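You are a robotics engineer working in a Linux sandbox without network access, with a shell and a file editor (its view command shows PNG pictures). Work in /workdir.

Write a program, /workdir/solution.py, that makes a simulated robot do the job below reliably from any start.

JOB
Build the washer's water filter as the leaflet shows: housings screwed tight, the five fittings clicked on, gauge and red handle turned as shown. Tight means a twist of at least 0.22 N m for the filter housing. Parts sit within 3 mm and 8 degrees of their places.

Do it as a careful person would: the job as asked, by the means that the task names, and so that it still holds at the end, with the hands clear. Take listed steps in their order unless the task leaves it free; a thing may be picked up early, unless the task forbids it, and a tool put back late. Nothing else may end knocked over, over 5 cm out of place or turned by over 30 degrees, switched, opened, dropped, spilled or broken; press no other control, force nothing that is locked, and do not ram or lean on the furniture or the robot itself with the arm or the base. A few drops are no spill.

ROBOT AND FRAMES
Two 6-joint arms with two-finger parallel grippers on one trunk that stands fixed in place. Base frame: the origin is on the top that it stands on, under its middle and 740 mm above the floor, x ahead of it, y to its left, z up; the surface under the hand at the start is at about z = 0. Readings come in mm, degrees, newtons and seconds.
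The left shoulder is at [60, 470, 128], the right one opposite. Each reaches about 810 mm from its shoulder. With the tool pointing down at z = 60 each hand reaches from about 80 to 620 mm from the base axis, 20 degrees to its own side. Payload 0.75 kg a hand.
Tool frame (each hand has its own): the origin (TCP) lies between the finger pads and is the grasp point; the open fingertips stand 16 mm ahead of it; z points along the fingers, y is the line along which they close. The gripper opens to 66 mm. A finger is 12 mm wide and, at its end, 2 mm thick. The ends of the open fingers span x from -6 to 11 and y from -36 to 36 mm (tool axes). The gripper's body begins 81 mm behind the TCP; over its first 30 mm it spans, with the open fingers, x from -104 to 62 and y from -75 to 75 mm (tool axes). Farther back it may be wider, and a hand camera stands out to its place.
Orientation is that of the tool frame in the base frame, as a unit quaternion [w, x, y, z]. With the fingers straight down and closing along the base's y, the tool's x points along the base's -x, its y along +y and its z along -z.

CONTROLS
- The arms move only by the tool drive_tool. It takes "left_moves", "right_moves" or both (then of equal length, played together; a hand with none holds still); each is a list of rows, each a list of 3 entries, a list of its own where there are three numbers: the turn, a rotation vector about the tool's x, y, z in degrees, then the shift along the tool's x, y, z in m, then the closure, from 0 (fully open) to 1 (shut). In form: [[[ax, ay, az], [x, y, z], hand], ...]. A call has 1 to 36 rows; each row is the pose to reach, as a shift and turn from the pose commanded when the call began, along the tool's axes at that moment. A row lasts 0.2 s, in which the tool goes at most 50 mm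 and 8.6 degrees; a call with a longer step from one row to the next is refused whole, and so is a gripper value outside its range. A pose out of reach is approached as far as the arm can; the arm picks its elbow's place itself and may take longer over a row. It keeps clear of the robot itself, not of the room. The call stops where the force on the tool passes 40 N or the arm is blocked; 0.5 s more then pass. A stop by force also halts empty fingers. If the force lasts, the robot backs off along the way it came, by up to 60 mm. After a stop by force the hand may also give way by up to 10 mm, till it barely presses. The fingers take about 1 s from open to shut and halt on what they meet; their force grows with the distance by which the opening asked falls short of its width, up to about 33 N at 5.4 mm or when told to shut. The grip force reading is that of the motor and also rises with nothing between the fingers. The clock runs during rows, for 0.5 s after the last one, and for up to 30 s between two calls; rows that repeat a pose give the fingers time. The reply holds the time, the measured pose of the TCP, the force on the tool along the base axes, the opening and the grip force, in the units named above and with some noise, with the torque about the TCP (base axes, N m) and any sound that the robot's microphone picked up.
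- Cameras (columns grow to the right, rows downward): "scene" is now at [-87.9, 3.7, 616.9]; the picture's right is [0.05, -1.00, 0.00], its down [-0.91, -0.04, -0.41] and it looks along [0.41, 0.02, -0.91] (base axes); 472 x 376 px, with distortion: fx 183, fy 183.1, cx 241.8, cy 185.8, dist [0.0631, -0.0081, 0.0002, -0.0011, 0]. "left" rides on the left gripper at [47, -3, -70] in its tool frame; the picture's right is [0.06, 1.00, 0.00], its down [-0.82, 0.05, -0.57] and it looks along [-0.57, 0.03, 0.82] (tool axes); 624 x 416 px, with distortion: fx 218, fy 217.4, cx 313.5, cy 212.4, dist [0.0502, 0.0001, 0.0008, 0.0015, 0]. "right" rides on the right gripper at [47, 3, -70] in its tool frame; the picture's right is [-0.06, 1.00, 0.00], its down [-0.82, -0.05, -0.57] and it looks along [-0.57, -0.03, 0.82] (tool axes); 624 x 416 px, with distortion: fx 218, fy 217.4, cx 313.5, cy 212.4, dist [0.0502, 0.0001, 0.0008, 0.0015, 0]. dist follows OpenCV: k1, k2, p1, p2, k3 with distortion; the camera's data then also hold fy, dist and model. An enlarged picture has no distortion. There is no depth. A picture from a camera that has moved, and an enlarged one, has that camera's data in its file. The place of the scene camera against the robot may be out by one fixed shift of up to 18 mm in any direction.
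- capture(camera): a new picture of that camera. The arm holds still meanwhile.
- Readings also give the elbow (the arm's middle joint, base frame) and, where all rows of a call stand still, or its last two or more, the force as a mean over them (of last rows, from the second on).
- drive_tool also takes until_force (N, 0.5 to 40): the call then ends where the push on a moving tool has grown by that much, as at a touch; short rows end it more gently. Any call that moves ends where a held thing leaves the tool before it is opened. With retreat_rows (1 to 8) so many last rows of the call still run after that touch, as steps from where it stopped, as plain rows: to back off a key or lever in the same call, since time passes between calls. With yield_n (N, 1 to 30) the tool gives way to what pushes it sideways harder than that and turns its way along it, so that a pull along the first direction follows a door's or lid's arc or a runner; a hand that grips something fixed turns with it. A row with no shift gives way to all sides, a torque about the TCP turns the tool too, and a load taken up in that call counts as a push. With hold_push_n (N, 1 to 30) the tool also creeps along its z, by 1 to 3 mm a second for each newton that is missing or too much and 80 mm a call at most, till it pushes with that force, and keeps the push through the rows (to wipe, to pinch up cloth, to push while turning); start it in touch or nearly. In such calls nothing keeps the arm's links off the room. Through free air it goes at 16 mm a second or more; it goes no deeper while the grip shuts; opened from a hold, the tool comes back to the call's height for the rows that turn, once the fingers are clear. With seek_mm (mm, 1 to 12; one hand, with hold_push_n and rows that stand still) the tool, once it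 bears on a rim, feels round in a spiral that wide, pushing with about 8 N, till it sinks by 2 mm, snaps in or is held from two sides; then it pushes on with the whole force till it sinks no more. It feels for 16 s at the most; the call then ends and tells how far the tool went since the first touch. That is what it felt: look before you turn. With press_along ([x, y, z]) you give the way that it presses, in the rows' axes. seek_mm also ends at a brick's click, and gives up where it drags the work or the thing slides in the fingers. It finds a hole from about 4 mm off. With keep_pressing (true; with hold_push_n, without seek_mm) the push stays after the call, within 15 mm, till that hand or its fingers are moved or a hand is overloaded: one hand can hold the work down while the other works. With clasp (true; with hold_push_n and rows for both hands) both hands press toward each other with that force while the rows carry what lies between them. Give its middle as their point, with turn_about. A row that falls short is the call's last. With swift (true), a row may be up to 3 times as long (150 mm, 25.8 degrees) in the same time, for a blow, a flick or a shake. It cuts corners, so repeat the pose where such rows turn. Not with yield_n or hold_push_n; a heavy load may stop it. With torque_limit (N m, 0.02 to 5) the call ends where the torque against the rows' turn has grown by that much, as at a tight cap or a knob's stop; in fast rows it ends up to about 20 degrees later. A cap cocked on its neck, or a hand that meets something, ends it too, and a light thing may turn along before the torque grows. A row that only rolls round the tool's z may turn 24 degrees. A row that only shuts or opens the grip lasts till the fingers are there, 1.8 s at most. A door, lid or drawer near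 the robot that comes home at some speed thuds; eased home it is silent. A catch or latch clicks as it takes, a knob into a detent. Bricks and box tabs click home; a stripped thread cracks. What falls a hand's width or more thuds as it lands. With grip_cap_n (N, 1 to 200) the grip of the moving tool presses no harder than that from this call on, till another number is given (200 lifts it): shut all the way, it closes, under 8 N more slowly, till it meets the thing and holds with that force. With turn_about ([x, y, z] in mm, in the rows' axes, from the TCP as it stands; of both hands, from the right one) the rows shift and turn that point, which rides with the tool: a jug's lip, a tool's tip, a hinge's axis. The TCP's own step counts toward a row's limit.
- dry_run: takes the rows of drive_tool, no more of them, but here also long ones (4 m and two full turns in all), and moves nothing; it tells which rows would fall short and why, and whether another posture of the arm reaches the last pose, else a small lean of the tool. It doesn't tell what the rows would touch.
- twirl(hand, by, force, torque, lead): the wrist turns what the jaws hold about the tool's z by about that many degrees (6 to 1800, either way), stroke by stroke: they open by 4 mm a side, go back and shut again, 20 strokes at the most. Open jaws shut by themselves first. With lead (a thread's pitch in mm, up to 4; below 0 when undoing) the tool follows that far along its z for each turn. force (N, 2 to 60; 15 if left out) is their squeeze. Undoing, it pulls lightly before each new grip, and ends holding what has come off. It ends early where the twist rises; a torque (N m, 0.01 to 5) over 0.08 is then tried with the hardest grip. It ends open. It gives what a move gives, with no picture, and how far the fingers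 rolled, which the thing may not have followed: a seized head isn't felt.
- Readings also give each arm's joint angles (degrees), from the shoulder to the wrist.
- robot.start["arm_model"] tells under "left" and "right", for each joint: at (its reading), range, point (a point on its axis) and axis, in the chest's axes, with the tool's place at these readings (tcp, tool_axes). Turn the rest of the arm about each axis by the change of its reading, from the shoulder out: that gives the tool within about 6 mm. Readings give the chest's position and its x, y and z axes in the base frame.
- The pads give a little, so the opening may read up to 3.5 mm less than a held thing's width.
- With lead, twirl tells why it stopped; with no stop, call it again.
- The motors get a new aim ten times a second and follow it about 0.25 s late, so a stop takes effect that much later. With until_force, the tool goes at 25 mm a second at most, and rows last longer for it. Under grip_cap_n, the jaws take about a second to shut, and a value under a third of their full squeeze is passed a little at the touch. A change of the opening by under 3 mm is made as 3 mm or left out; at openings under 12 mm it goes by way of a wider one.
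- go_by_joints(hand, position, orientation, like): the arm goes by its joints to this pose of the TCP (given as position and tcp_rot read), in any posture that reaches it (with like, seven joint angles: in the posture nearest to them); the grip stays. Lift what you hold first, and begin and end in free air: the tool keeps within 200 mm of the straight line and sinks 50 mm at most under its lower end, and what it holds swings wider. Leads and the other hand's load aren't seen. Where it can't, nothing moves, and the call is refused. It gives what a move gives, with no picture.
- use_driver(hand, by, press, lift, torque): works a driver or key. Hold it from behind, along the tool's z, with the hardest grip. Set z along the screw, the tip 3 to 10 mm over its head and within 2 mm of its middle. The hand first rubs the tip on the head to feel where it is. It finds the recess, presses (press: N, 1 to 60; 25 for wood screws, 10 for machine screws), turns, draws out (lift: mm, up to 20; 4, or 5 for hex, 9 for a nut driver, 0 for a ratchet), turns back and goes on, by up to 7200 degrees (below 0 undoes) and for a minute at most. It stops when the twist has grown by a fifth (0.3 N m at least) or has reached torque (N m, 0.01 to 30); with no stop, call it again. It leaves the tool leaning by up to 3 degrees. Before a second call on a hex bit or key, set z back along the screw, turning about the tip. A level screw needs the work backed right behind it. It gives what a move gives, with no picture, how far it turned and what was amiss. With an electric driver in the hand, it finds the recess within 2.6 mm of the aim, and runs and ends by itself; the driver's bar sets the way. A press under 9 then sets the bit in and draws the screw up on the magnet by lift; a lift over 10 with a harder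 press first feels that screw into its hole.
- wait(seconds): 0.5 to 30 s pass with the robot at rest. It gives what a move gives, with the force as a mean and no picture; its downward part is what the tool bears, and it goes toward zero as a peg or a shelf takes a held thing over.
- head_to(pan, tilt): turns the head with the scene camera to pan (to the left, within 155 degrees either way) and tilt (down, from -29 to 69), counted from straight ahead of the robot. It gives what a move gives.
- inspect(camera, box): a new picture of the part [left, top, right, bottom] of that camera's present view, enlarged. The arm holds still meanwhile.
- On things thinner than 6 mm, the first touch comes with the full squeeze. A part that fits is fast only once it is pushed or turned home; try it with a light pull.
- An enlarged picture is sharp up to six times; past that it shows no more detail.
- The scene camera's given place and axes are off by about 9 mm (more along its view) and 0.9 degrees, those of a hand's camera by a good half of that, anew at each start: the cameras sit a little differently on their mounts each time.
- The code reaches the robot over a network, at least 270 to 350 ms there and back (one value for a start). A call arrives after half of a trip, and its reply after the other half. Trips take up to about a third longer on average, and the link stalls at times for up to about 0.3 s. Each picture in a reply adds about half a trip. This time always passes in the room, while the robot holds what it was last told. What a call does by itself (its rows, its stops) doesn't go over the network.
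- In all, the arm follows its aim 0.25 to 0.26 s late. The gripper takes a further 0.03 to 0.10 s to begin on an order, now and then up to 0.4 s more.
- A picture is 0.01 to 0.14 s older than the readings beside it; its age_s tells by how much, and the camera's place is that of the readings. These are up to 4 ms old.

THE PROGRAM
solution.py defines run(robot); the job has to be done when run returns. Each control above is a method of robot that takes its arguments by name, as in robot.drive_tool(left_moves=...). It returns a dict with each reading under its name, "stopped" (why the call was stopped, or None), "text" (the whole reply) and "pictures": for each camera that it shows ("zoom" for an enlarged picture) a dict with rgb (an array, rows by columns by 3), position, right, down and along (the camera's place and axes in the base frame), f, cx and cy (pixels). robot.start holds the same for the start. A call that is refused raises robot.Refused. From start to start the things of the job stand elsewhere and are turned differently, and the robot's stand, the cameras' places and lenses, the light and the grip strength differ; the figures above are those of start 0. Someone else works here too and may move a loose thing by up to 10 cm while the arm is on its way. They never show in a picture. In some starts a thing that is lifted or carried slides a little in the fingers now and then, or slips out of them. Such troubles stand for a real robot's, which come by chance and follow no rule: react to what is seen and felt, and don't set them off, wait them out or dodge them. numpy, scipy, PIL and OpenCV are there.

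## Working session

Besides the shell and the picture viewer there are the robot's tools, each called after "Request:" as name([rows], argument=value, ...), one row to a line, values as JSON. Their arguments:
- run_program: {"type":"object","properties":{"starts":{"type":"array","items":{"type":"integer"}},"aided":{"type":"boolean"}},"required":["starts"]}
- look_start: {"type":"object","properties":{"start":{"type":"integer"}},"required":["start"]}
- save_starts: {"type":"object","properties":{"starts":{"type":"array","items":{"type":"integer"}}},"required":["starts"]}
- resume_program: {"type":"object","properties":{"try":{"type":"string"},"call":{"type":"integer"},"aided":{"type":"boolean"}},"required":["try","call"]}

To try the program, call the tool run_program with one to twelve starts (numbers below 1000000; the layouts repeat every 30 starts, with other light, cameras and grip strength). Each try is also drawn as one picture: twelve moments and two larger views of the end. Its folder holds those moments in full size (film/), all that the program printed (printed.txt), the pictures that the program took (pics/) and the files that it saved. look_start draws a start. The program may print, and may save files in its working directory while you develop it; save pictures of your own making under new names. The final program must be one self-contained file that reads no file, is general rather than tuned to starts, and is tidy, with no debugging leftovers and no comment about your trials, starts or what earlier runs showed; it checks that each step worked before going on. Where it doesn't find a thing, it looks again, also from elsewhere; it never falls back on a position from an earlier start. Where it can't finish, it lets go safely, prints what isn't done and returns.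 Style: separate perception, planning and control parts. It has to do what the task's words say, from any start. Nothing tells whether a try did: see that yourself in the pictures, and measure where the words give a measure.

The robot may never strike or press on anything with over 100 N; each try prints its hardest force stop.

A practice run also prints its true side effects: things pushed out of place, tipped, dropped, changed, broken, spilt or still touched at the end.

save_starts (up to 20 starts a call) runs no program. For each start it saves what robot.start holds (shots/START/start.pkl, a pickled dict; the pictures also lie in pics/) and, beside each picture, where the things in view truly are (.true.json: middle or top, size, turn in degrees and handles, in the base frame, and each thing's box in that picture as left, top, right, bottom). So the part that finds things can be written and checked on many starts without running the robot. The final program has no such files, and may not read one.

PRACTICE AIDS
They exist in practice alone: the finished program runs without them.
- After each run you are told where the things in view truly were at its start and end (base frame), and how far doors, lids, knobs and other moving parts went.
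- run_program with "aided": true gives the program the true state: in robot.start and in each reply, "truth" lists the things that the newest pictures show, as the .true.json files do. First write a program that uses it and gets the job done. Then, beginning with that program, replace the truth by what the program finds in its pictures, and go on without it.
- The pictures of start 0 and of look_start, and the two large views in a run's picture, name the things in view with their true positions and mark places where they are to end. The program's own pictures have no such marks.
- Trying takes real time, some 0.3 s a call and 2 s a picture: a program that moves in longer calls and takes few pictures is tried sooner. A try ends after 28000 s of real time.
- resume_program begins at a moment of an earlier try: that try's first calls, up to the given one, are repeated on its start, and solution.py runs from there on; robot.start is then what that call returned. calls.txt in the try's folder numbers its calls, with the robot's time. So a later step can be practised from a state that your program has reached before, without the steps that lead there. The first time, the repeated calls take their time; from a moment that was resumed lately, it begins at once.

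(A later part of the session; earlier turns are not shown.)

Request:
run_program(starts=[0,7,8,9,13,14,15,16,17,18,19,6], aided=true)

```text
start 0: the program did not end by itself; ended at 16 s after 15 calls; force stops 0; side effects: none; picture: runs/021_start0/film.png
truly, at the start (base frame, mm): filter manifold middle [209.0, 7.0, 34.0], turned -107.0 degrees; sealing collar middle [389.0, 377.0, 5.0], turned -160.0 degrees; sediment cartridge middle [129.0, -248.0, 46.0], turned 86.0 degrees; sealing collar middle [281.0, 355.0, 5.0], turned -132.0 degrees; carbon cartridge middle [432.0, 68.0, 46.0], turned -35.0 degrees; sealing collar middle [370.0, 223.0, 5.0], turned 127.0 degrees; resin cartridge middle [380.0, -140.0, 46.0], turned 62.0 degrees; filter housing middle [489.0, 262.0, 27.0], turned 9.0 degrees; filter housing middle [80.0, 280.0, 27.0], turned -42.0 degrees; filter housing middle [439.0, 482.0, 27.0], turned -87.0 degrees; inlet coupling middle [360.0, -81.0, 13.0], turned -8.0 degrees; outlet coupling middle [257.0, -341.0, 13.0], turned -41.0 degrees; valve handle middle [295.0, -249.0, 12.0], turned -137.0 degrees; bleed cap middle [456.0, -222.0, 10.0], turned -34.0 degrees; pressure gauge middle [389.0, -276.0, 17.0], turned 112.0 degrees; filter leaflet middle [623.0, -65.0, 133.0], turned -89.0 degrees
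truly, at the end (base frame, mm): filter manifold middle [209.0, 7.0, 34.0], turned -107.0 degrees; sealing collar middle [389.0, 377.0, 5.0], turned -160.0 degrees; sediment cartridge middle [129.0, -248.0, 46.0], turned 86.0 degrees; sealing collar middle [281.0, 355.0, 5.0], turned -132.0 degrees; carbon cartridge middle [432.0, 68.0, 46.0], turned -35.0 degrees; sealing collar middle [370.0, 223.0, 5.0], turned 127.0 degrees; resin cartridge middle [380.0, -140.0, 46.0], turned 62.0 degrees; filter housing middle [489.0, 262.0, 27.0], turned 9.0 degrees; filter housing middle [80.0, 280.0, 27.0], turned -42.0 degrees; filter housing middle [439.0, 482.0, 27.0], turned -87.0 degrees; inlet coupling middle [360.0, -81.0, 13.0], turned -8.0 degrees; outlet coupling middle [257.0, -341.0, 13.0], turned -41.0 degrees; valve handle middle [295.0, -249.0, 12.0], turned -137.0 degrees; bleed cap middle [456.0, -222.0, 10.0], turned -34.0 degrees; pressure gauge middle [389.0, -276.0, 17.0], turned 112.0 degrees

start 7: the program ran to its end; ended at 2027 s after 1363 calls; force stops 0; side effects: none; picture: runs/021_start7/film.png
truly, at the start (base frame, mm): filter manifold middle [275.0, -26.0, 34.0], turned -90.0 degrees; sealing collar middle [11.0, 102.0, 5.0], turned 116.0 degrees; sediment cartridge middle [257.0, -258.0, 46.0], turned -88.0 degrees; sealing collar middle [34.0, 268.0, 5.0], turned -34.0 degrees; carbon cartridge middle [27.0, -267.0, 46.0], turned -10.0 degrees; sealing collar middle [232.0, 236.0, 5.0], turned 131.0 degrees; resin cartridge middle [393.0, -192.0, 46.0], turned -56.0 degrees; filter housing middle [423.0, -85.0, 27.0], turned -21.0 degrees; filter housing middle [381.0, 319.0, 27.0], turned 46.0 degrees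; filter housing middle [212.0, 368.0, 27.0], turned -81.0 degrees; inlet coupling middle [475.0, -434.0, 13.0], turned 80.0 degrees; outlet coupling middle [195.0, -289.0, 13.0], turned -37.0 degrees; valve handle middle [362.0, -276.0, 12.0], turned -105.0 degrees; bleed cap middle [385.0, -424.0, 10.0], turned 112.0 degrees; pressure gauge middle [106.0, -97.0, 17.0], turned 93.0 degrees; filter leaflet middle [625.0, 49.0, 133.0], turned -94.0 degrees
truly, at the end (base frame, mm): filter manifold middle [275.0, -25.0, 34.0], turned -90.0 degrees; sealing collar middle [303.0, -25.0, 39.0], turned -80.0 degrees; sediment cartridge middle [302.0, 64.0, 81.0], turned -42.0 degrees; sealing collar middle [304.0, -114.0, 39.0], turned -27.0 degrees; carbon cartridge middle [302.0, -26.0, 81.0], turned -57.0 degrees; sealing collar middle [303.0, 62.0, 39.0], turned 135.0 degrees; resin cartridge middle [303.0, -114.0, 81.0], turned -43.0 degrees; filter housing middle [303.0, 63.0, 89.0], turned -99.0 degrees; filter housing middle [304.0, -113.0, 89.0], turned 87.0 degrees; filter housing middle [303.0, -25.0, 89.0], turned -176.0 degrees; inlet coupling middle [238.0, 112.0, 59.0], turned -46.0 degrees; outlet coupling middle [240.0, -164.0, 59.0], turned 176.0 degrees; valve handle middle [239.0, 40.0, 53.0], turned -92.0 degrees; bleed cap middle [239.0, -26.0, 48.0], turned 173.0 degrees; pressure gauge middle [239.0, -92.0, 55.0], turned -89.0 degrees
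undone []

start 8: the program ran to its end; ended at 1860 s after 1206 calls; force stops 0; side effects: none; picture: runs/021_start8/film.png
truly, at the start (base frame, mm): filter manifold middle [277.0, -76.0, 34.0], turned -90.0 degrees; sealing collar middle [426.0, 79.0, 5.0], turned -24.0 degrees; sediment cartridge middle [539.0, -365.0, 46.0], turned -109.0 degrees; sealing collar middle [188.0, 165.0, 5.0], turned -62.0 degrees; carbon cartridge middle [468.0, -294.0, 46.0], turned 94.0 degrees; sealing collar middle [466.0, 355.0, 5.0], turned -55.0 degrees; resin cartridge middle [395.0, -106.0, 46.0], turned 31.0 degrees; filter housing middle [409.0, 207.0, 27.0], turned 22.0 degrees; filter housing middle [279.0, 365.0, 27.0], turned 83.0 degrees; filter housing middle [290.0, 207.0, 27.0], turned 62.0 degrees; inlet coupling middle [396.0, -178.0, 13.0], turned 165.0 degrees; outlet coupling middle [137.0, -283.0, 13.0], turned 176.0 degrees; valve handle middle [386.0, -8.0, 12.0], turned -129.0 degrees; bleed cap middle [127.0, -325.0, 10.0], turned 78.0 degrees; pressure gauge middle [391.0, -333.0, 17.0], turned -39.0 degrees; filter leaflet middle [673.0, -33.0, 133.0], turned -100.0 degrees
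truly, at the end (base frame, mm): filter manifold middle [273.0, -76.0, 34.0], turned -88.0 degrees; sediment cartridge middle [299.0, 13.0, 80.0], turned -2.0 degrees; sealing collar middle [302.0, -76.0, 39.0], turned -90.0 degrees; carbon cartridge middle [302.0, -76.0, 80.0], turned 127.0 degrees; sealing collar middle [304.0, -164.0, 39.0], turned -45.0 degrees; resin cartridge middle [304.0, -164.0, 80.0], turned 47.0 degrees; filter housing middle [301.0, -75.0, 89.0], turned 86.0 degrees; filter housing middle [304.0, -163.0, 89.0], turned 72.0 degrees; filter housing middle [299.0, 13.0, 89.0], turned 28.0 degrees; inlet coupling middle [233.0, 61.0, 59.0], turned 48.0 degrees; outlet coupling middle [242.0, -215.0, 59.0], turned 121.0 degrees; valve handle middle [235.0, -11.0, 53.0], turned 90.0 degrees; bleed cap middle [237.0, -77.0, 48.0], turned 66.0 degrees; pressure gauge middle [240.0, -143.0, 55.0], turned -88.0 degrees
collar: stopped in row 15 (left hand): the held thing left the tool; the commanded pose is now the measured one
undone []

start 9: the program ran to its end; ended at 2874 s after 1720 calls; force stops 0; side effects: none; picture: runs/021_start9/film.png
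truly, at the start (base frame, mm): filter manifold middle [301.0, -68.0, 34.0], turned -88.0 degrees; sealing collar middle [440.0, 55.0, 5.0], turned -38.0 degrees; sediment cartridge middle [204.0, -439.0, 46.0], turned -96.0 degrees; sealing collar middle [298.0, 389.0, 5.0], turned -124.0 degrees; carbon cartridge middle [383.0, -309.0, 46.0], turned -175.0 degrees; sealing collar middle [298.0, 158.0, 5.0], turned -73.0 degrees; resin cartridge middle [344.0, -513.0, 46.0], turned 139.0 degrees; filter housing middle [353.0, 263.0, 27.0], turned -10.0 degrees; filter housing middle [482.0, 337.0, 27.0], turned 75.0 degrees; filter housing middle [157.0, 265.0, 27.0], turned -79.0 degrees; inlet coupling middle [492.0, -247.0, 13.0], turned -147.0 degrees; outlet coupling middle [175.0, -227.0, 13.0], turned 14.0 degrees; valve handle middle [267.0, -294.0, 12.0], turned 89.0 degrees; bleed cap middle [419.0, -158.0, 10.0], turned 15.0 degrees; pressure gauge middle [263.0, -364.0, 17.0], turned 81.0 degrees; filter leaflet middle [658.0, -157.0, 133.0], turned -90.0 degrees
truly, at the end (base frame, mm): filter manifold middle [300.0, -67.0, 34.0], turned -88.0 degrees; sealing collar middle [325.0, 22.0, 39.0], turned -52.0 degrees; sediment cartridge middle [325.0, 22.0, 81.0], turned -75.0 degrees; sealing collar middle [331.0, -154.0, 39.0], turned 173.0 degrees; carbon cartridge middle [328.0, -68.0, 81.0], turned -141.0 degrees; sealing collar middle [327.0, -66.0, 39.0], turned -89.0 degrees; resin cartridge middle [331.0, -155.0, 81.0], turned -176.0 degrees; filter housing middle [325.0, 22.0, 89.0], turned 148.0 degrees; filter housing middle [331.0, -154.0, 89.0], turned 43.0 degrees; filter housing middle [328.0, -66.0, 89.0], turned 78.0 degrees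; inlet coupling middle [259.0, 69.0, 59.0], turned 155.0 degrees; outlet coupling middle [269.0, -207.0, 60.0], turned -163.0 degrees; valve handle middle [262.0, -3.0, 53.0], turned -85.0 degrees; bleed cap middle [264.0, -69.0, 48.0], turned 63.0 degrees; pressure gauge middle [267.0, -135.0, 55.0], turned -89.0 degrees
pressure gauge: stopped in row 12 (right hand): the held thing left the tool; the commanded pose is now the measured one
pressure gauge: the pressure gauge is not where it was
pressure gauge: the pressure gauge is not where it was
pressure gauge: the pressure gauge is not where it was
housing: the housing is not where it was
undone []

start 13: the program ran to its end; ended at 1802 s after 1210 calls; force stops 0; side effects: none; picture: runs/021_start13/film.png
truly, at the start (base frame, mm): filter manifold middle [251.0, 2.0, 34.0], turned -91.0 degrees; sealing collar middle [378.0, 314.0, 5.0], turned -1.0 degrees; sediment cartridge middle [227.0, -387.0, 46.0], turned 163.0 degrees; sealing collar middle [298.0, 229.0, 5.0], turned 22.0 degrees; carbon cartridge middle [228.0, -236.0, 46.0], turned -132.0 degrees; sealing collar middle [15.0, 161.0, 5.0], turned 176.0 degrees; resin cartridge middle [291.0, -323.0, 46.0], turned 43.0 degrees; filter housing middle [390.0, 76.0, 27.0], turned 107.0 degrees; filter housing middle [203.0, 417.0, 27.0], turned -100.0 degrees; filter housing middle [397.0, 414.0, 27.0], turned -133.0 degrees; inlet coupling middle [197.0, -312.0, 13.0], turned 8.0 degrees; outlet coupling middle [-7.0, -257.0, 13.0], turned 167.0 degrees; valve handle middle [402.0, -429.0, 12.0], turned 44.0 degrees; bleed cap middle [279.0, -383.0, 10.0], turned 63.0 degrees; pressure gauge middle [401.0, -143.0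, 17.0], turned -133.0 degrees; filter leaflet middle [612.0, -47.0, 133.0], turned -73.0 degrees
truly, at the end (base frame, mm): filter manifold middle [251.0, 2.0, 34.0], turned -91.0 degrees; sealing collar middle [277.0, -86.0, 39.0], turned -35.0 degrees; sediment cartridge middle [281.0, 90.0, 80.0], turned 102.0 degrees; sealing collar middle [281.0, 90.0, 39.0], turned 3.0 degrees; carbon cartridge middle [279.0, 1.0, 80.0], turned -136.0 degrees; sealing collar middle [278.0, 2.0, 39.0], turned -173.0 degrees; resin cartridge middle [276.0, -87.0, 80.0], turned 72.0 degrees; filter housing middle [281.0, 90.0, 89.0], turned -34.0 degrees; filter housing middle [279.0, 2.0, 89.0], turned 12.0 degrees; filter housing middle [277.0, -86.0, 89.0], turned 133.0 degrees; inlet coupling middle [218.0, 141.0, 60.0], turned -78.0 degrees; outlet coupling middle [212.0, -135.0, 59.0], turned 148.0 degrees; valve handle middle [216.0, 69.0, 53.0], turned 90.0 degrees; bleed cap middle [215.0, 3.0, 48.0], turned 151.0 degrees; pressure gauge middle [213.0, -63.0, 55.0], turned -92.0 degrees
undone []

start 14: the program ran to its end; ended at 2094 s after 1172 calls; force stops 0; side effects: none; picture: runs/021_start14/film.png
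truly, at the start (base frame, mm): filter manifold middle [318.0, -29.0, 34.0], turned -100.0 degrees; sealing collar middle [197.0, 242.0, 5.0], turned -93.0 degrees; sediment cartridge middle [312.0, -303.0, 46.0], turned 47.0 degrees; sealing collar middle [416.0, 217.0, 5.0], turned -136.0 degrees; carbon cartridge middle [226.0, -388.0, 46.0], turned -115.0 degrees; sealing collar middle [276.0, 254.0, 5.0], turned -92.0 degrees; resin cartridge middle [118.0, -174.0, 46.0], turned -73.0 degrees; filter housing middle [495.0, 426.0, 27.0], turned -37.0 degrees; filter housing middle [514.0, 303.0, 27.0], turned 5.0 degrees; filter housing middle [273.0, 365.0, 27.0], turned 158.0 degrees; inlet coupling middle [190.0, -296.0, 13.0], turned 33.0 degrees; outlet coupling middle [539.0, -261.0, 13.0], turned -106.0 degrees; valve handle middle [471.0, -230.0, 12.0], turned 124.0 degrees; bleed cap middle [447.0, -338.0, 10.0], turned -161.0 degrees; pressure gauge middle [109.0, -10.0, 17.0], turned -67.0 degrees; filter leaflet middle [680.0, 38.0, 133.0], turned -83.0 degrees
truly, at the end (base frame, mm): filter manifold middle [318.0, -28.0, 34.0], turned -100.0 degrees; sealing collar middle [331.0, -120.0, 39.0], turned -84.0 degrees; sediment cartridge middle [360.0, 55.0, 81.0], turned 8.0 degrees; carbon cartridge middle [345.0, -34.0, 80.0], turned -96.0 degrees; sealing collar middle [346.0, -33.0, 39.0], turned -1.0 degrees; resin cartridge middle [330.0, -120.0, 80.0], turned -101.0 degrees; filter housing middle [331.0, -120.0, 89.0], turned 2.0 degrees; filter housing middle [361.0, 54.0, 89.0], turned -89.0 degrees; filter housing middle [346.0, -33.0, 89.0], turned -147.0 degrees; inlet coupling middle [306.0, 114.0, 59.0], turned -164.0 degrees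; outlet coupling middle [260.0, -158.0, 59.0], turned 66.0 degrees; valve handle middle [294.0, 43.0, 53.0], turned -99.0 degrees; bleed cap middle [283.0, -22.0, 48.0], turned -110.0 degrees; pressure gauge middle [272.0, -87.0, 55.0], turned -99.0 degrees
undone []

start 15: the program ran to its end; ended at 1861 s after 1386 calls; force stops 0; side effects: none; picture: runs/021_start15/film.png
truly, at the start (base frame, mm): filter manifold middle [252.0, 100.0, 34.0], turned -88.0 degrees; sealing collar middle [114.0, 171.0, 5.0], turned 29.0 degrees; sediment cartridge middle [367.0, -278.0, 46.0], turned 25.0 degrees; sealing collar middle [393.0, 254.0, 5.0], turned 15.0 degrees; carbon cartridge middle [409.0, -80.0, 46.0], turned -84.0 degrees; sealing collar middle [397.0, 9.0, 5.0], turned 41.0 degrees; resin cartridge middle [242.0, -237.0, 46.0], turned -92.0 degrees; filter housing middle [542.0, 352.0, 27.0], turned 174.0 degrees; filter housing middle [300.0, 383.0, 27.0], turned -90.0 degrees; filter housing middle [200.0, 408.0, 27.0], turned -132.0 degrees; inlet coupling middle [370.0, 104.0, 13.0], turned 173.0 degrees; outlet coupling middle [80.0, -51.0, 13.0], turned 42.0 degrees; valve handle middle [453.0, -226.0, 12.0], turned -48.0 degrees; bleed cap middle [162.0, -109.0, 10.0], turned -33.0 degrees; pressure gauge middle [162.0, -218.0, 17.0], turned -30.0 degrees; filter leaflet middle [608.0, 73.0, 133.0], turned -106.0 degrees
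truly, at the end (base frame, mm): filter manifold middle [250.0, 99.0, 34.0], turned -89.0 degrees; sealing collar middle [279.0, 11.0, 39.0], turned 43.0 degrees; sediment cartridge middle [277.0, 188.0, 80.0], turned 42.0 degrees; sealing collar middle [277.0, 188.0, 39.0], turned 0.0 degrees; carbon cartridge middle [278.0, 100.0, 80.0], turned -24.0 degrees; sealing collar middle [279.0, 98.0, 39.0], turned 43.0 degrees; resin cartridge middle [280.0, 10.0, 81.0], turned -78.0 degrees; filter housing middle [279.0, 11.0, 89.0], turned -98.0 degrees; filter housing middle [277.0, 187.0, 89.0], turned 55.0 degrees; filter housing middle [278.0, 99.0, 89.0], turned 25.0 degrees; inlet coupling middle [212.0, 236.0, 60.0], turned 78.0 degrees; outlet coupling middle [216.0, -40.0, 60.0], turned -169.0 degrees; valve handle middle [213.0, 164.0, 53.0], turned -90.0 degrees; bleed cap middle [214.0, 98.0, 48.0], turned 178.0 degrees; pressure gauge middle [215.0, 32.0, 55.0], turned -89.0 degrees
undone []

start 16: the program ran to its end; ended at 2350 s after 1588 calls; force stops 0; side effects: none; picture: runs/021_start16/film.png
truly, at the start (base frame, mm): filter manifold middle [169.0, -67.0, 34.0], turned 103.0 degrees; sealing collar middle [292.0, 343.0, 5.0], turned -121.0 degrees; sediment cartridge middle [420.0, -27.0, 46.0], turned 147.0 degrees; sealing collar middle [274.0, 223.0, 5.0], turned 75.0 degrees; carbon cartridge middle [318.0, 45.0, 46.0], turned -117.0 degrees; sealing collar middle [371.0, -111.0, 5.0], turned -164.0 degrees; resin cartridge middle [509.0, -126.0, 46.0], turned 59.0 degrees; filter housing middle [482.0, 307.0, 27.0], turned 38.0 degrees; filter housing middle [507.0, 169.0, 27.0], turned 112.0 degrees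; filter housing middle [381.0, 162.0, 27.0], turned -157.0 degrees; inlet coupling middle [195.0, -391.0, 13.0], turned 29.0 degrees; outlet coupling middle [606.0, -250.0, 13.0], turned 100.0 degrees; valve handle middle [451.0, -235.0, 12.0], turned -36.0 degrees; bleed cap middle [366.0, -189.0, 10.0], turned -44.0 degrees; pressure gauge middle [302.0, -326.0, 17.0], turned 118.0 degrees; filter leaflet middle [677.0, 34.0, 133.0], turned -95.0 degrees
truly, at the end (base frame, mm): filter manifold middle [169.0, -69.0, 34.0], turned 104.0 degrees; sealing collar middle [121.0, 10.0, 39.0], turned -155.0 degrees; sediment cartridge middle [161.0, -161.0, 80.0], turned -154.0 degrees; sealing collar middle [141.0, -75.0, 39.0], turned 37.0 degrees; carbon cartridge middle [141.0, -76.0, 81.0], turned -91.0 degrees; sealing collar middle [161.0, -160.0, 39.0], turned -121.0 degrees; resin cartridge middle [120.0, 9.0, 81.0], turned -137.0 degrees; filter housing middle [121.0, 10.0, 89.0], turned 11.0 degrees; filter housing middle [141.0, -75.0, 89.0], turned -174.0 degrees; filter housing middle [162.0, -161.0, 89.0], turned 71.0 degrees; inlet coupling middle [236.0, -194.0, 60.0], turned 134.0 degrees; outlet coupling middle [171.0, 74.0, 59.0], turned -91.0 degrees; valve handle middle [219.0, -124.0, 53.0], turned 102.0 degrees; bleed cap middle [204.0, -60.0, 48.0], turned -16.0 degrees; pressure gauge middle [188.0, 4.0, 55.0], turned 104.0 degrees
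undone []

start 17: the program ran to its end; ended at 1736 s after 1219 calls; force stops 0; side effects: none; picture: runs/021_start17/film.png
truly, at the start (base frame, mm): filter manifold middle [295.0, -24.0, 34.0], turned -89.0 degrees; sealing collar middle [458.0, 96.0, 5.0], turned 78.0 degrees; sediment cartridge middle [478.0, -307.0, 46.0], turned 108.0 degrees; sealing collar middle [73.0, 209.0, 5.0], turned -154.0 degrees; carbon cartridge middle [468.0, -144.0, 46.0], turned 136.0 degrees; sealing collar middle [531.0, 226.0, 5.0], turned 159.0 degrees; resin cartridge middle [401.0, -142.0, 46.0], turned 12.0 degrees; filter housing middle [200.0, 357.0, 27.0], turned 37.0 degrees; filter housing middle [120.0, 93.0, 27.0], turned 91.0 degrees; filter housing middle [371.0, 238.0, 27.0], turned -74.0 degrees; inlet coupling middle [297.0, -281.0, 13.0], turned -83.0 degrees; outlet coupling middle [437.0, -27.0, 13.0], turned -86.0 degrees; valve handle middle [293.0, -449.0, 12.0], turned -166.0 degrees; bleed cap middle [193.0, -385.0, 10.0], turned 127.0 degrees; pressure gauge middle [443.0, -405.0, 17.0], turned -132.0 degrees; filter leaflet middle [674.0, -151.0, 133.0], turned -82.0 degrees
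truly, at the end (base frame, mm): filter manifold middle [295.0, -25.0, 34.0], turned -89.0 degrees; sediment cartridge middle [321.0, 65.0, 80.0], turned -173.0 degrees; sealing collar middle [324.0, -111.0, 39.0], turned 160.0 degrees; carbon cartridge middle [322.0, -25.0, 81.0], turned 166.0 degrees; sealing collar middle [324.0, -24.0, 39.0], turned 112.0 degrees; resin cartridge middle [324.0, -113.0, 80.0], turned 11.0 degrees; filter housing middle [324.0, -112.0, 89.0], turned 60.0 degrees; filter housing middle [323.0, -24.0, 89.0], turned -17.0 degrees; filter housing middle [321.0, 64.0, 89.0], turned 26.0 degrees; inlet coupling middle [256.0, 113.0, 59.0], turned -25.0 degrees; outlet coupling middle [261.0, -163.0, 59.0], turned 179.0 degrees; valve handle middle [258.0, 41.0, 53.0], turned 89.0 degrees; bleed cap middle [259.0, -25.0, 48.0], turned 158.0 degrees; pressure gauge middle [260.0, -91.0, 55.0], turned -89.0 degrees
undone []

start 18: the program did not end by itself; ended at 17 s after 14 calls; force stops 0; side effects: none; picture: runs/021_start18/film.png
truly, at the start (base frame, mm): filter manifold middle [245.0, 58.0, 34.0], turned -30.0 degrees; sealing collar middle [370.0, 265.0, 5.0], turned 58.0 degrees; sediment cartridge middle [226.0, -282.0, 46.0], turned 50.0 degrees; sealing collar middle [38.0, 319.0, 5.0], turned 171.0 degrees; carbon cartridge middle [432.0, -269.0, 46.0], turned -115.0 degrees; sealing collar middle [437.0, 465.0, 5.0], turned -178.0 degrees; resin cartridge middle [471.0, -2.0, 46.0], turned 65.0 degrees; filter housing middle [357.0, 374.0, 27.0], turned 88.0 degrees; filter housing middle [496.0, 321.0, 27.0], turned -93.0 degrees; filter housing middle [163.0, 262.0, 27.0], turned 148.0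 degrees; inlet coupling middle [423.0, -128.0, 13.0], turned -160.0 degrees; outlet coupling middle [483.0, -116.0, 13.0], turned 84.0 degrees; valve handle middle [328.0, -360.0, 12.0], turned -16.0 degrees; bleed cap middle [355.0, -261.0, 10.0], turned 158.0 degrees; pressure gauge middle [130.0, -216.0, 17.0], turned 135.0 degrees; filter leaflet middle [663.0, -61.0, 133.0], turned -81.0 degrees
truly, at the end (base frame, mm): filter manifold middle [245.0, 58.0, 34.0], turned -30.0 degrees; sealing collar middle [370.0, 265.0, 5.0], turned 58.0 degrees; sediment cartridge middle [226.0, -282.0, 46.0], turned 50.0 degrees; sealing collar middle [38.0, 319.0, 5.0], turned 171.0 degrees; carbon cartridge middle [432.0, -269.0, 46.0], turned -115.0 degrees; sealing collar middle [437.0, 465.0, 5.0], turned -178.0 degrees; resin cartridge middle [471.0, -2.0, 46.0], turned 65.0 degrees; filter housing middle [357.0, 374.0, 27.0], turned 88.0 degrees; filter housing middle [496.0, 321.0, 27.0], turned -93.0 degrees; filter housing middle [163.0, 262.0, 27.0], turned 148.0 degrees; inlet coupling middle [423.0, -128.0, 13.0], turned -160.0 degrees; outlet coupling middle [483.0, -116.0, 13.0], turned 84.0 degrees; valve handle middle [328.0, -360.0, 12.0], turned -16.0 degrees; bleed cap middle [355.0, -261.0, 10.0], turned 158.0 degrees; pressure gauge middle [130.0, -216.0, 17.0], turned 135.0 degrees

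start 19: the program ran to its end; ended at 1939 s after 1280 calls; force stops 0; side effects: none; picture: runs/021_start19/film.png
truly, at the start (base frame, mm): filter manifold middle [296.0, -66.0, 34.0], turned -90.0 degrees; sealing collar middle [413.0, 324.0, 5.0], turned -105.0 degrees; sediment cartridge middle [177.0, -288.0, 46.0], turned 105.0 degrees; sealing collar middle [455.0, 79.0, 5.0], turned -121.0 degrees; carbon cartridge middle [545.0, -264.0, 46.0], turned 88.0 degrees; sealing collar middle [141.0, 194.0, 5.0], turned -28.0 degrees; resin cartridge middle [90.0, -115.0, 46.0], turned 109.0 degrees; filter housing middle [234.0, 369.0, 27.0], turned 61.0 degrees; filter housing middle [512.0, -21.0, 27.0], turned 166.0 degrees; filter housing middle [296.0, 181.0, 27.0], turned 85.0 degrees; inlet coupling middle [410.0, -142.0, 13.0], turned -23.0 degrees; outlet coupling middle [452.0, -407.0, 13.0], turned 118.0 degrees; valve handle middle [415.0, -17.0, 12.0], turned 173.0 degrees; bleed cap middle [411.0, -196.0, 10.0], turned -39.0 degrees; pressure gauge middle [183.0, -211.0, 17.0], turned -89.0 degrees; filter leaflet middle [686.0, 54.0, 133.0], turned -87.0 degrees
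truly, at the end (base frame, mm): filter manifold middle [300.0, -65.0, 34.0], turned -91.0 degrees; sealing collar middle [327.0, -153.0, 39.0], turned 151.0 degrees; sediment cartridge middle [329.0, 24.0, 80.0], turned 150.0 degrees; sealing collar middle [328.0, 23.0, 39.0], turned -136.0 degrees; carbon cartridge middle [327.0, -66.0, 80.0], turned 114.0 degrees; sealing collar middle [327.0, -65.0, 39.0], turned 104.0 degrees; resin cartridge middle [327.0, -153.0, 80.0], turned 59.0 degrees; filter housing middle [327.0, -153.0, 89.0], turned 86.0 degrees; filter housing middle [329.0, 23.0, 89.0], turned 52.0 degrees; filter housing middle [328.0, -65.0, 89.0], turned 95.0 degrees; inlet coupling middle [265.0, 74.0, 59.0], turned -12.0 degrees; outlet coupling middle [262.0, -202.0, 59.0], turned -4.0 degrees; valve handle middle [264.0, 2.0, 53.0], turned -92.0 degrees; bleed cap middle [264.0, -64.0, 48.0], turned 19.0 degrees; pressure gauge middle [263.0, -130.0, 55.0], turned -91.0 degrees
undone []

start 6: the program ran to its end; ended at 1858 s after 1521 calls; force stops 0; side effects: none; picture: runs/021_start6/film.png
truly, at the start (base frame, mm): filter manifold middle [206.0, -45.0, 34.0], turned -84.0 degrees; sealing collar middle [6.0, 294.0, 5.0], turned 26.0 degrees; sediment cartridge middle [-48.0, -95.0, 46.0], turned -1.0 degrees; sealing collar middle [260.0, 273.0, 5.0], turned 97.0 degrees; carbon cartridge middle [396.0, -77.0, 46.0], turned -88.0 degrees; sealing collar middle [232.0, 361.0, 5.0], turned 44.0 degrees; resin cartridge middle [249.0, -263.0, 46.0], turned 179.0 degrees; filter housing middle [365.0, 49.0, 27.0], turned -55.0 degrees; filter housing middle [149.0, 194.0, 27.0], turned -11.0 degrees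; filter housing middle [433.0, 321.0, 27.0], turned 28.0 degrees; inlet coupling middle [176.0, -266.0, 13.0], turned -1.0 degrees; outlet coupling middle [307.0, -287.0, 13.0], turned -16.0 degrees; valve handle middle [-6.0, -290.0, 12.0], turned 72.0 degrees; bleed cap middle [120.0, -251.0, 10.0], turned -101.0 degrees; pressure gauge middle [410.0, -323.0, 17.0], turned -150.0 degrees; filter leaflet middle [575.0, -15.0, 133.0], turned -102.0 degrees
truly, at the end (base frame, mm): filter manifold middle [206.0, -46.0, 34.0], turned -84.0 degrees; sealing collar middle [244.0, -131.0, 39.0], turned 94.0 degrees; sediment cartridge middle [225.0, 44.0, 80.0], turned 96.0 degrees; sealing collar middle [224.0, 44.0, 39.0], turned 75.0 degrees; carbon cartridge middle [234.0, -44.0, 81.0], turned -70.0 degrees; sealing collar middle [234.0, -42.0, 39.0], turned 6.0 degrees; resin cartridge middle [244.0, -131.0, 81.0], turned -162.0 degrees; filter housing middle [234.0, -43.0, 89.0], turned 50.0 degrees; filter housing middle [225.0, 45.0, 89.0], turned 6.0 degrees; filter housing middle [244.0, -130.0, 89.0], turned 80.0 degrees; inlet coupling middle [156.0, 88.0, 59.0], turned -41.0 degrees; outlet coupling middle [186.0, -187.0, 59.0], turned -172.0 degrees; valve handle middle [163.0, 16.0, 53.0], turned 96.0 degrees; bleed cap middle [171.0, -50.0, 48.0], turned -80.0 degrees; pressure gauge middle [178.0, -115.0, 55.0], turned -84.0 degrees
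undone []
```

```bash
cd /workdir; for s in 0 18; do echo == $s; ls runs/021_start$s; tail -n 30 runs/021_start$s/printed.txt; tail -n 20 runs/021_start$s/log.txt | cut -c1-220; tail -n 5 runs/021_start$s/calls.txt | cut -c1-200; done
```

```text
== 0
calls.txt
film
film.png
log.txt
pics
printed.txt
solution.py
11 14.1 s inspect
12 14.7 s inspect
13 15.2 s inspect
14 15.7 s inspect
15 16.2 s inspect
== 18
calls.txt
film
film.png
log.txt
pics
printed.txt
solution.py
  14   manifold search [(39803, 0.83), (39795, 0.83), (39798, 0.83)]
10 14.2 s inspect
11 14.7 s inspect
12 15.2 s inspect
13 15.7 s inspect
14 16.2 s inspect
```

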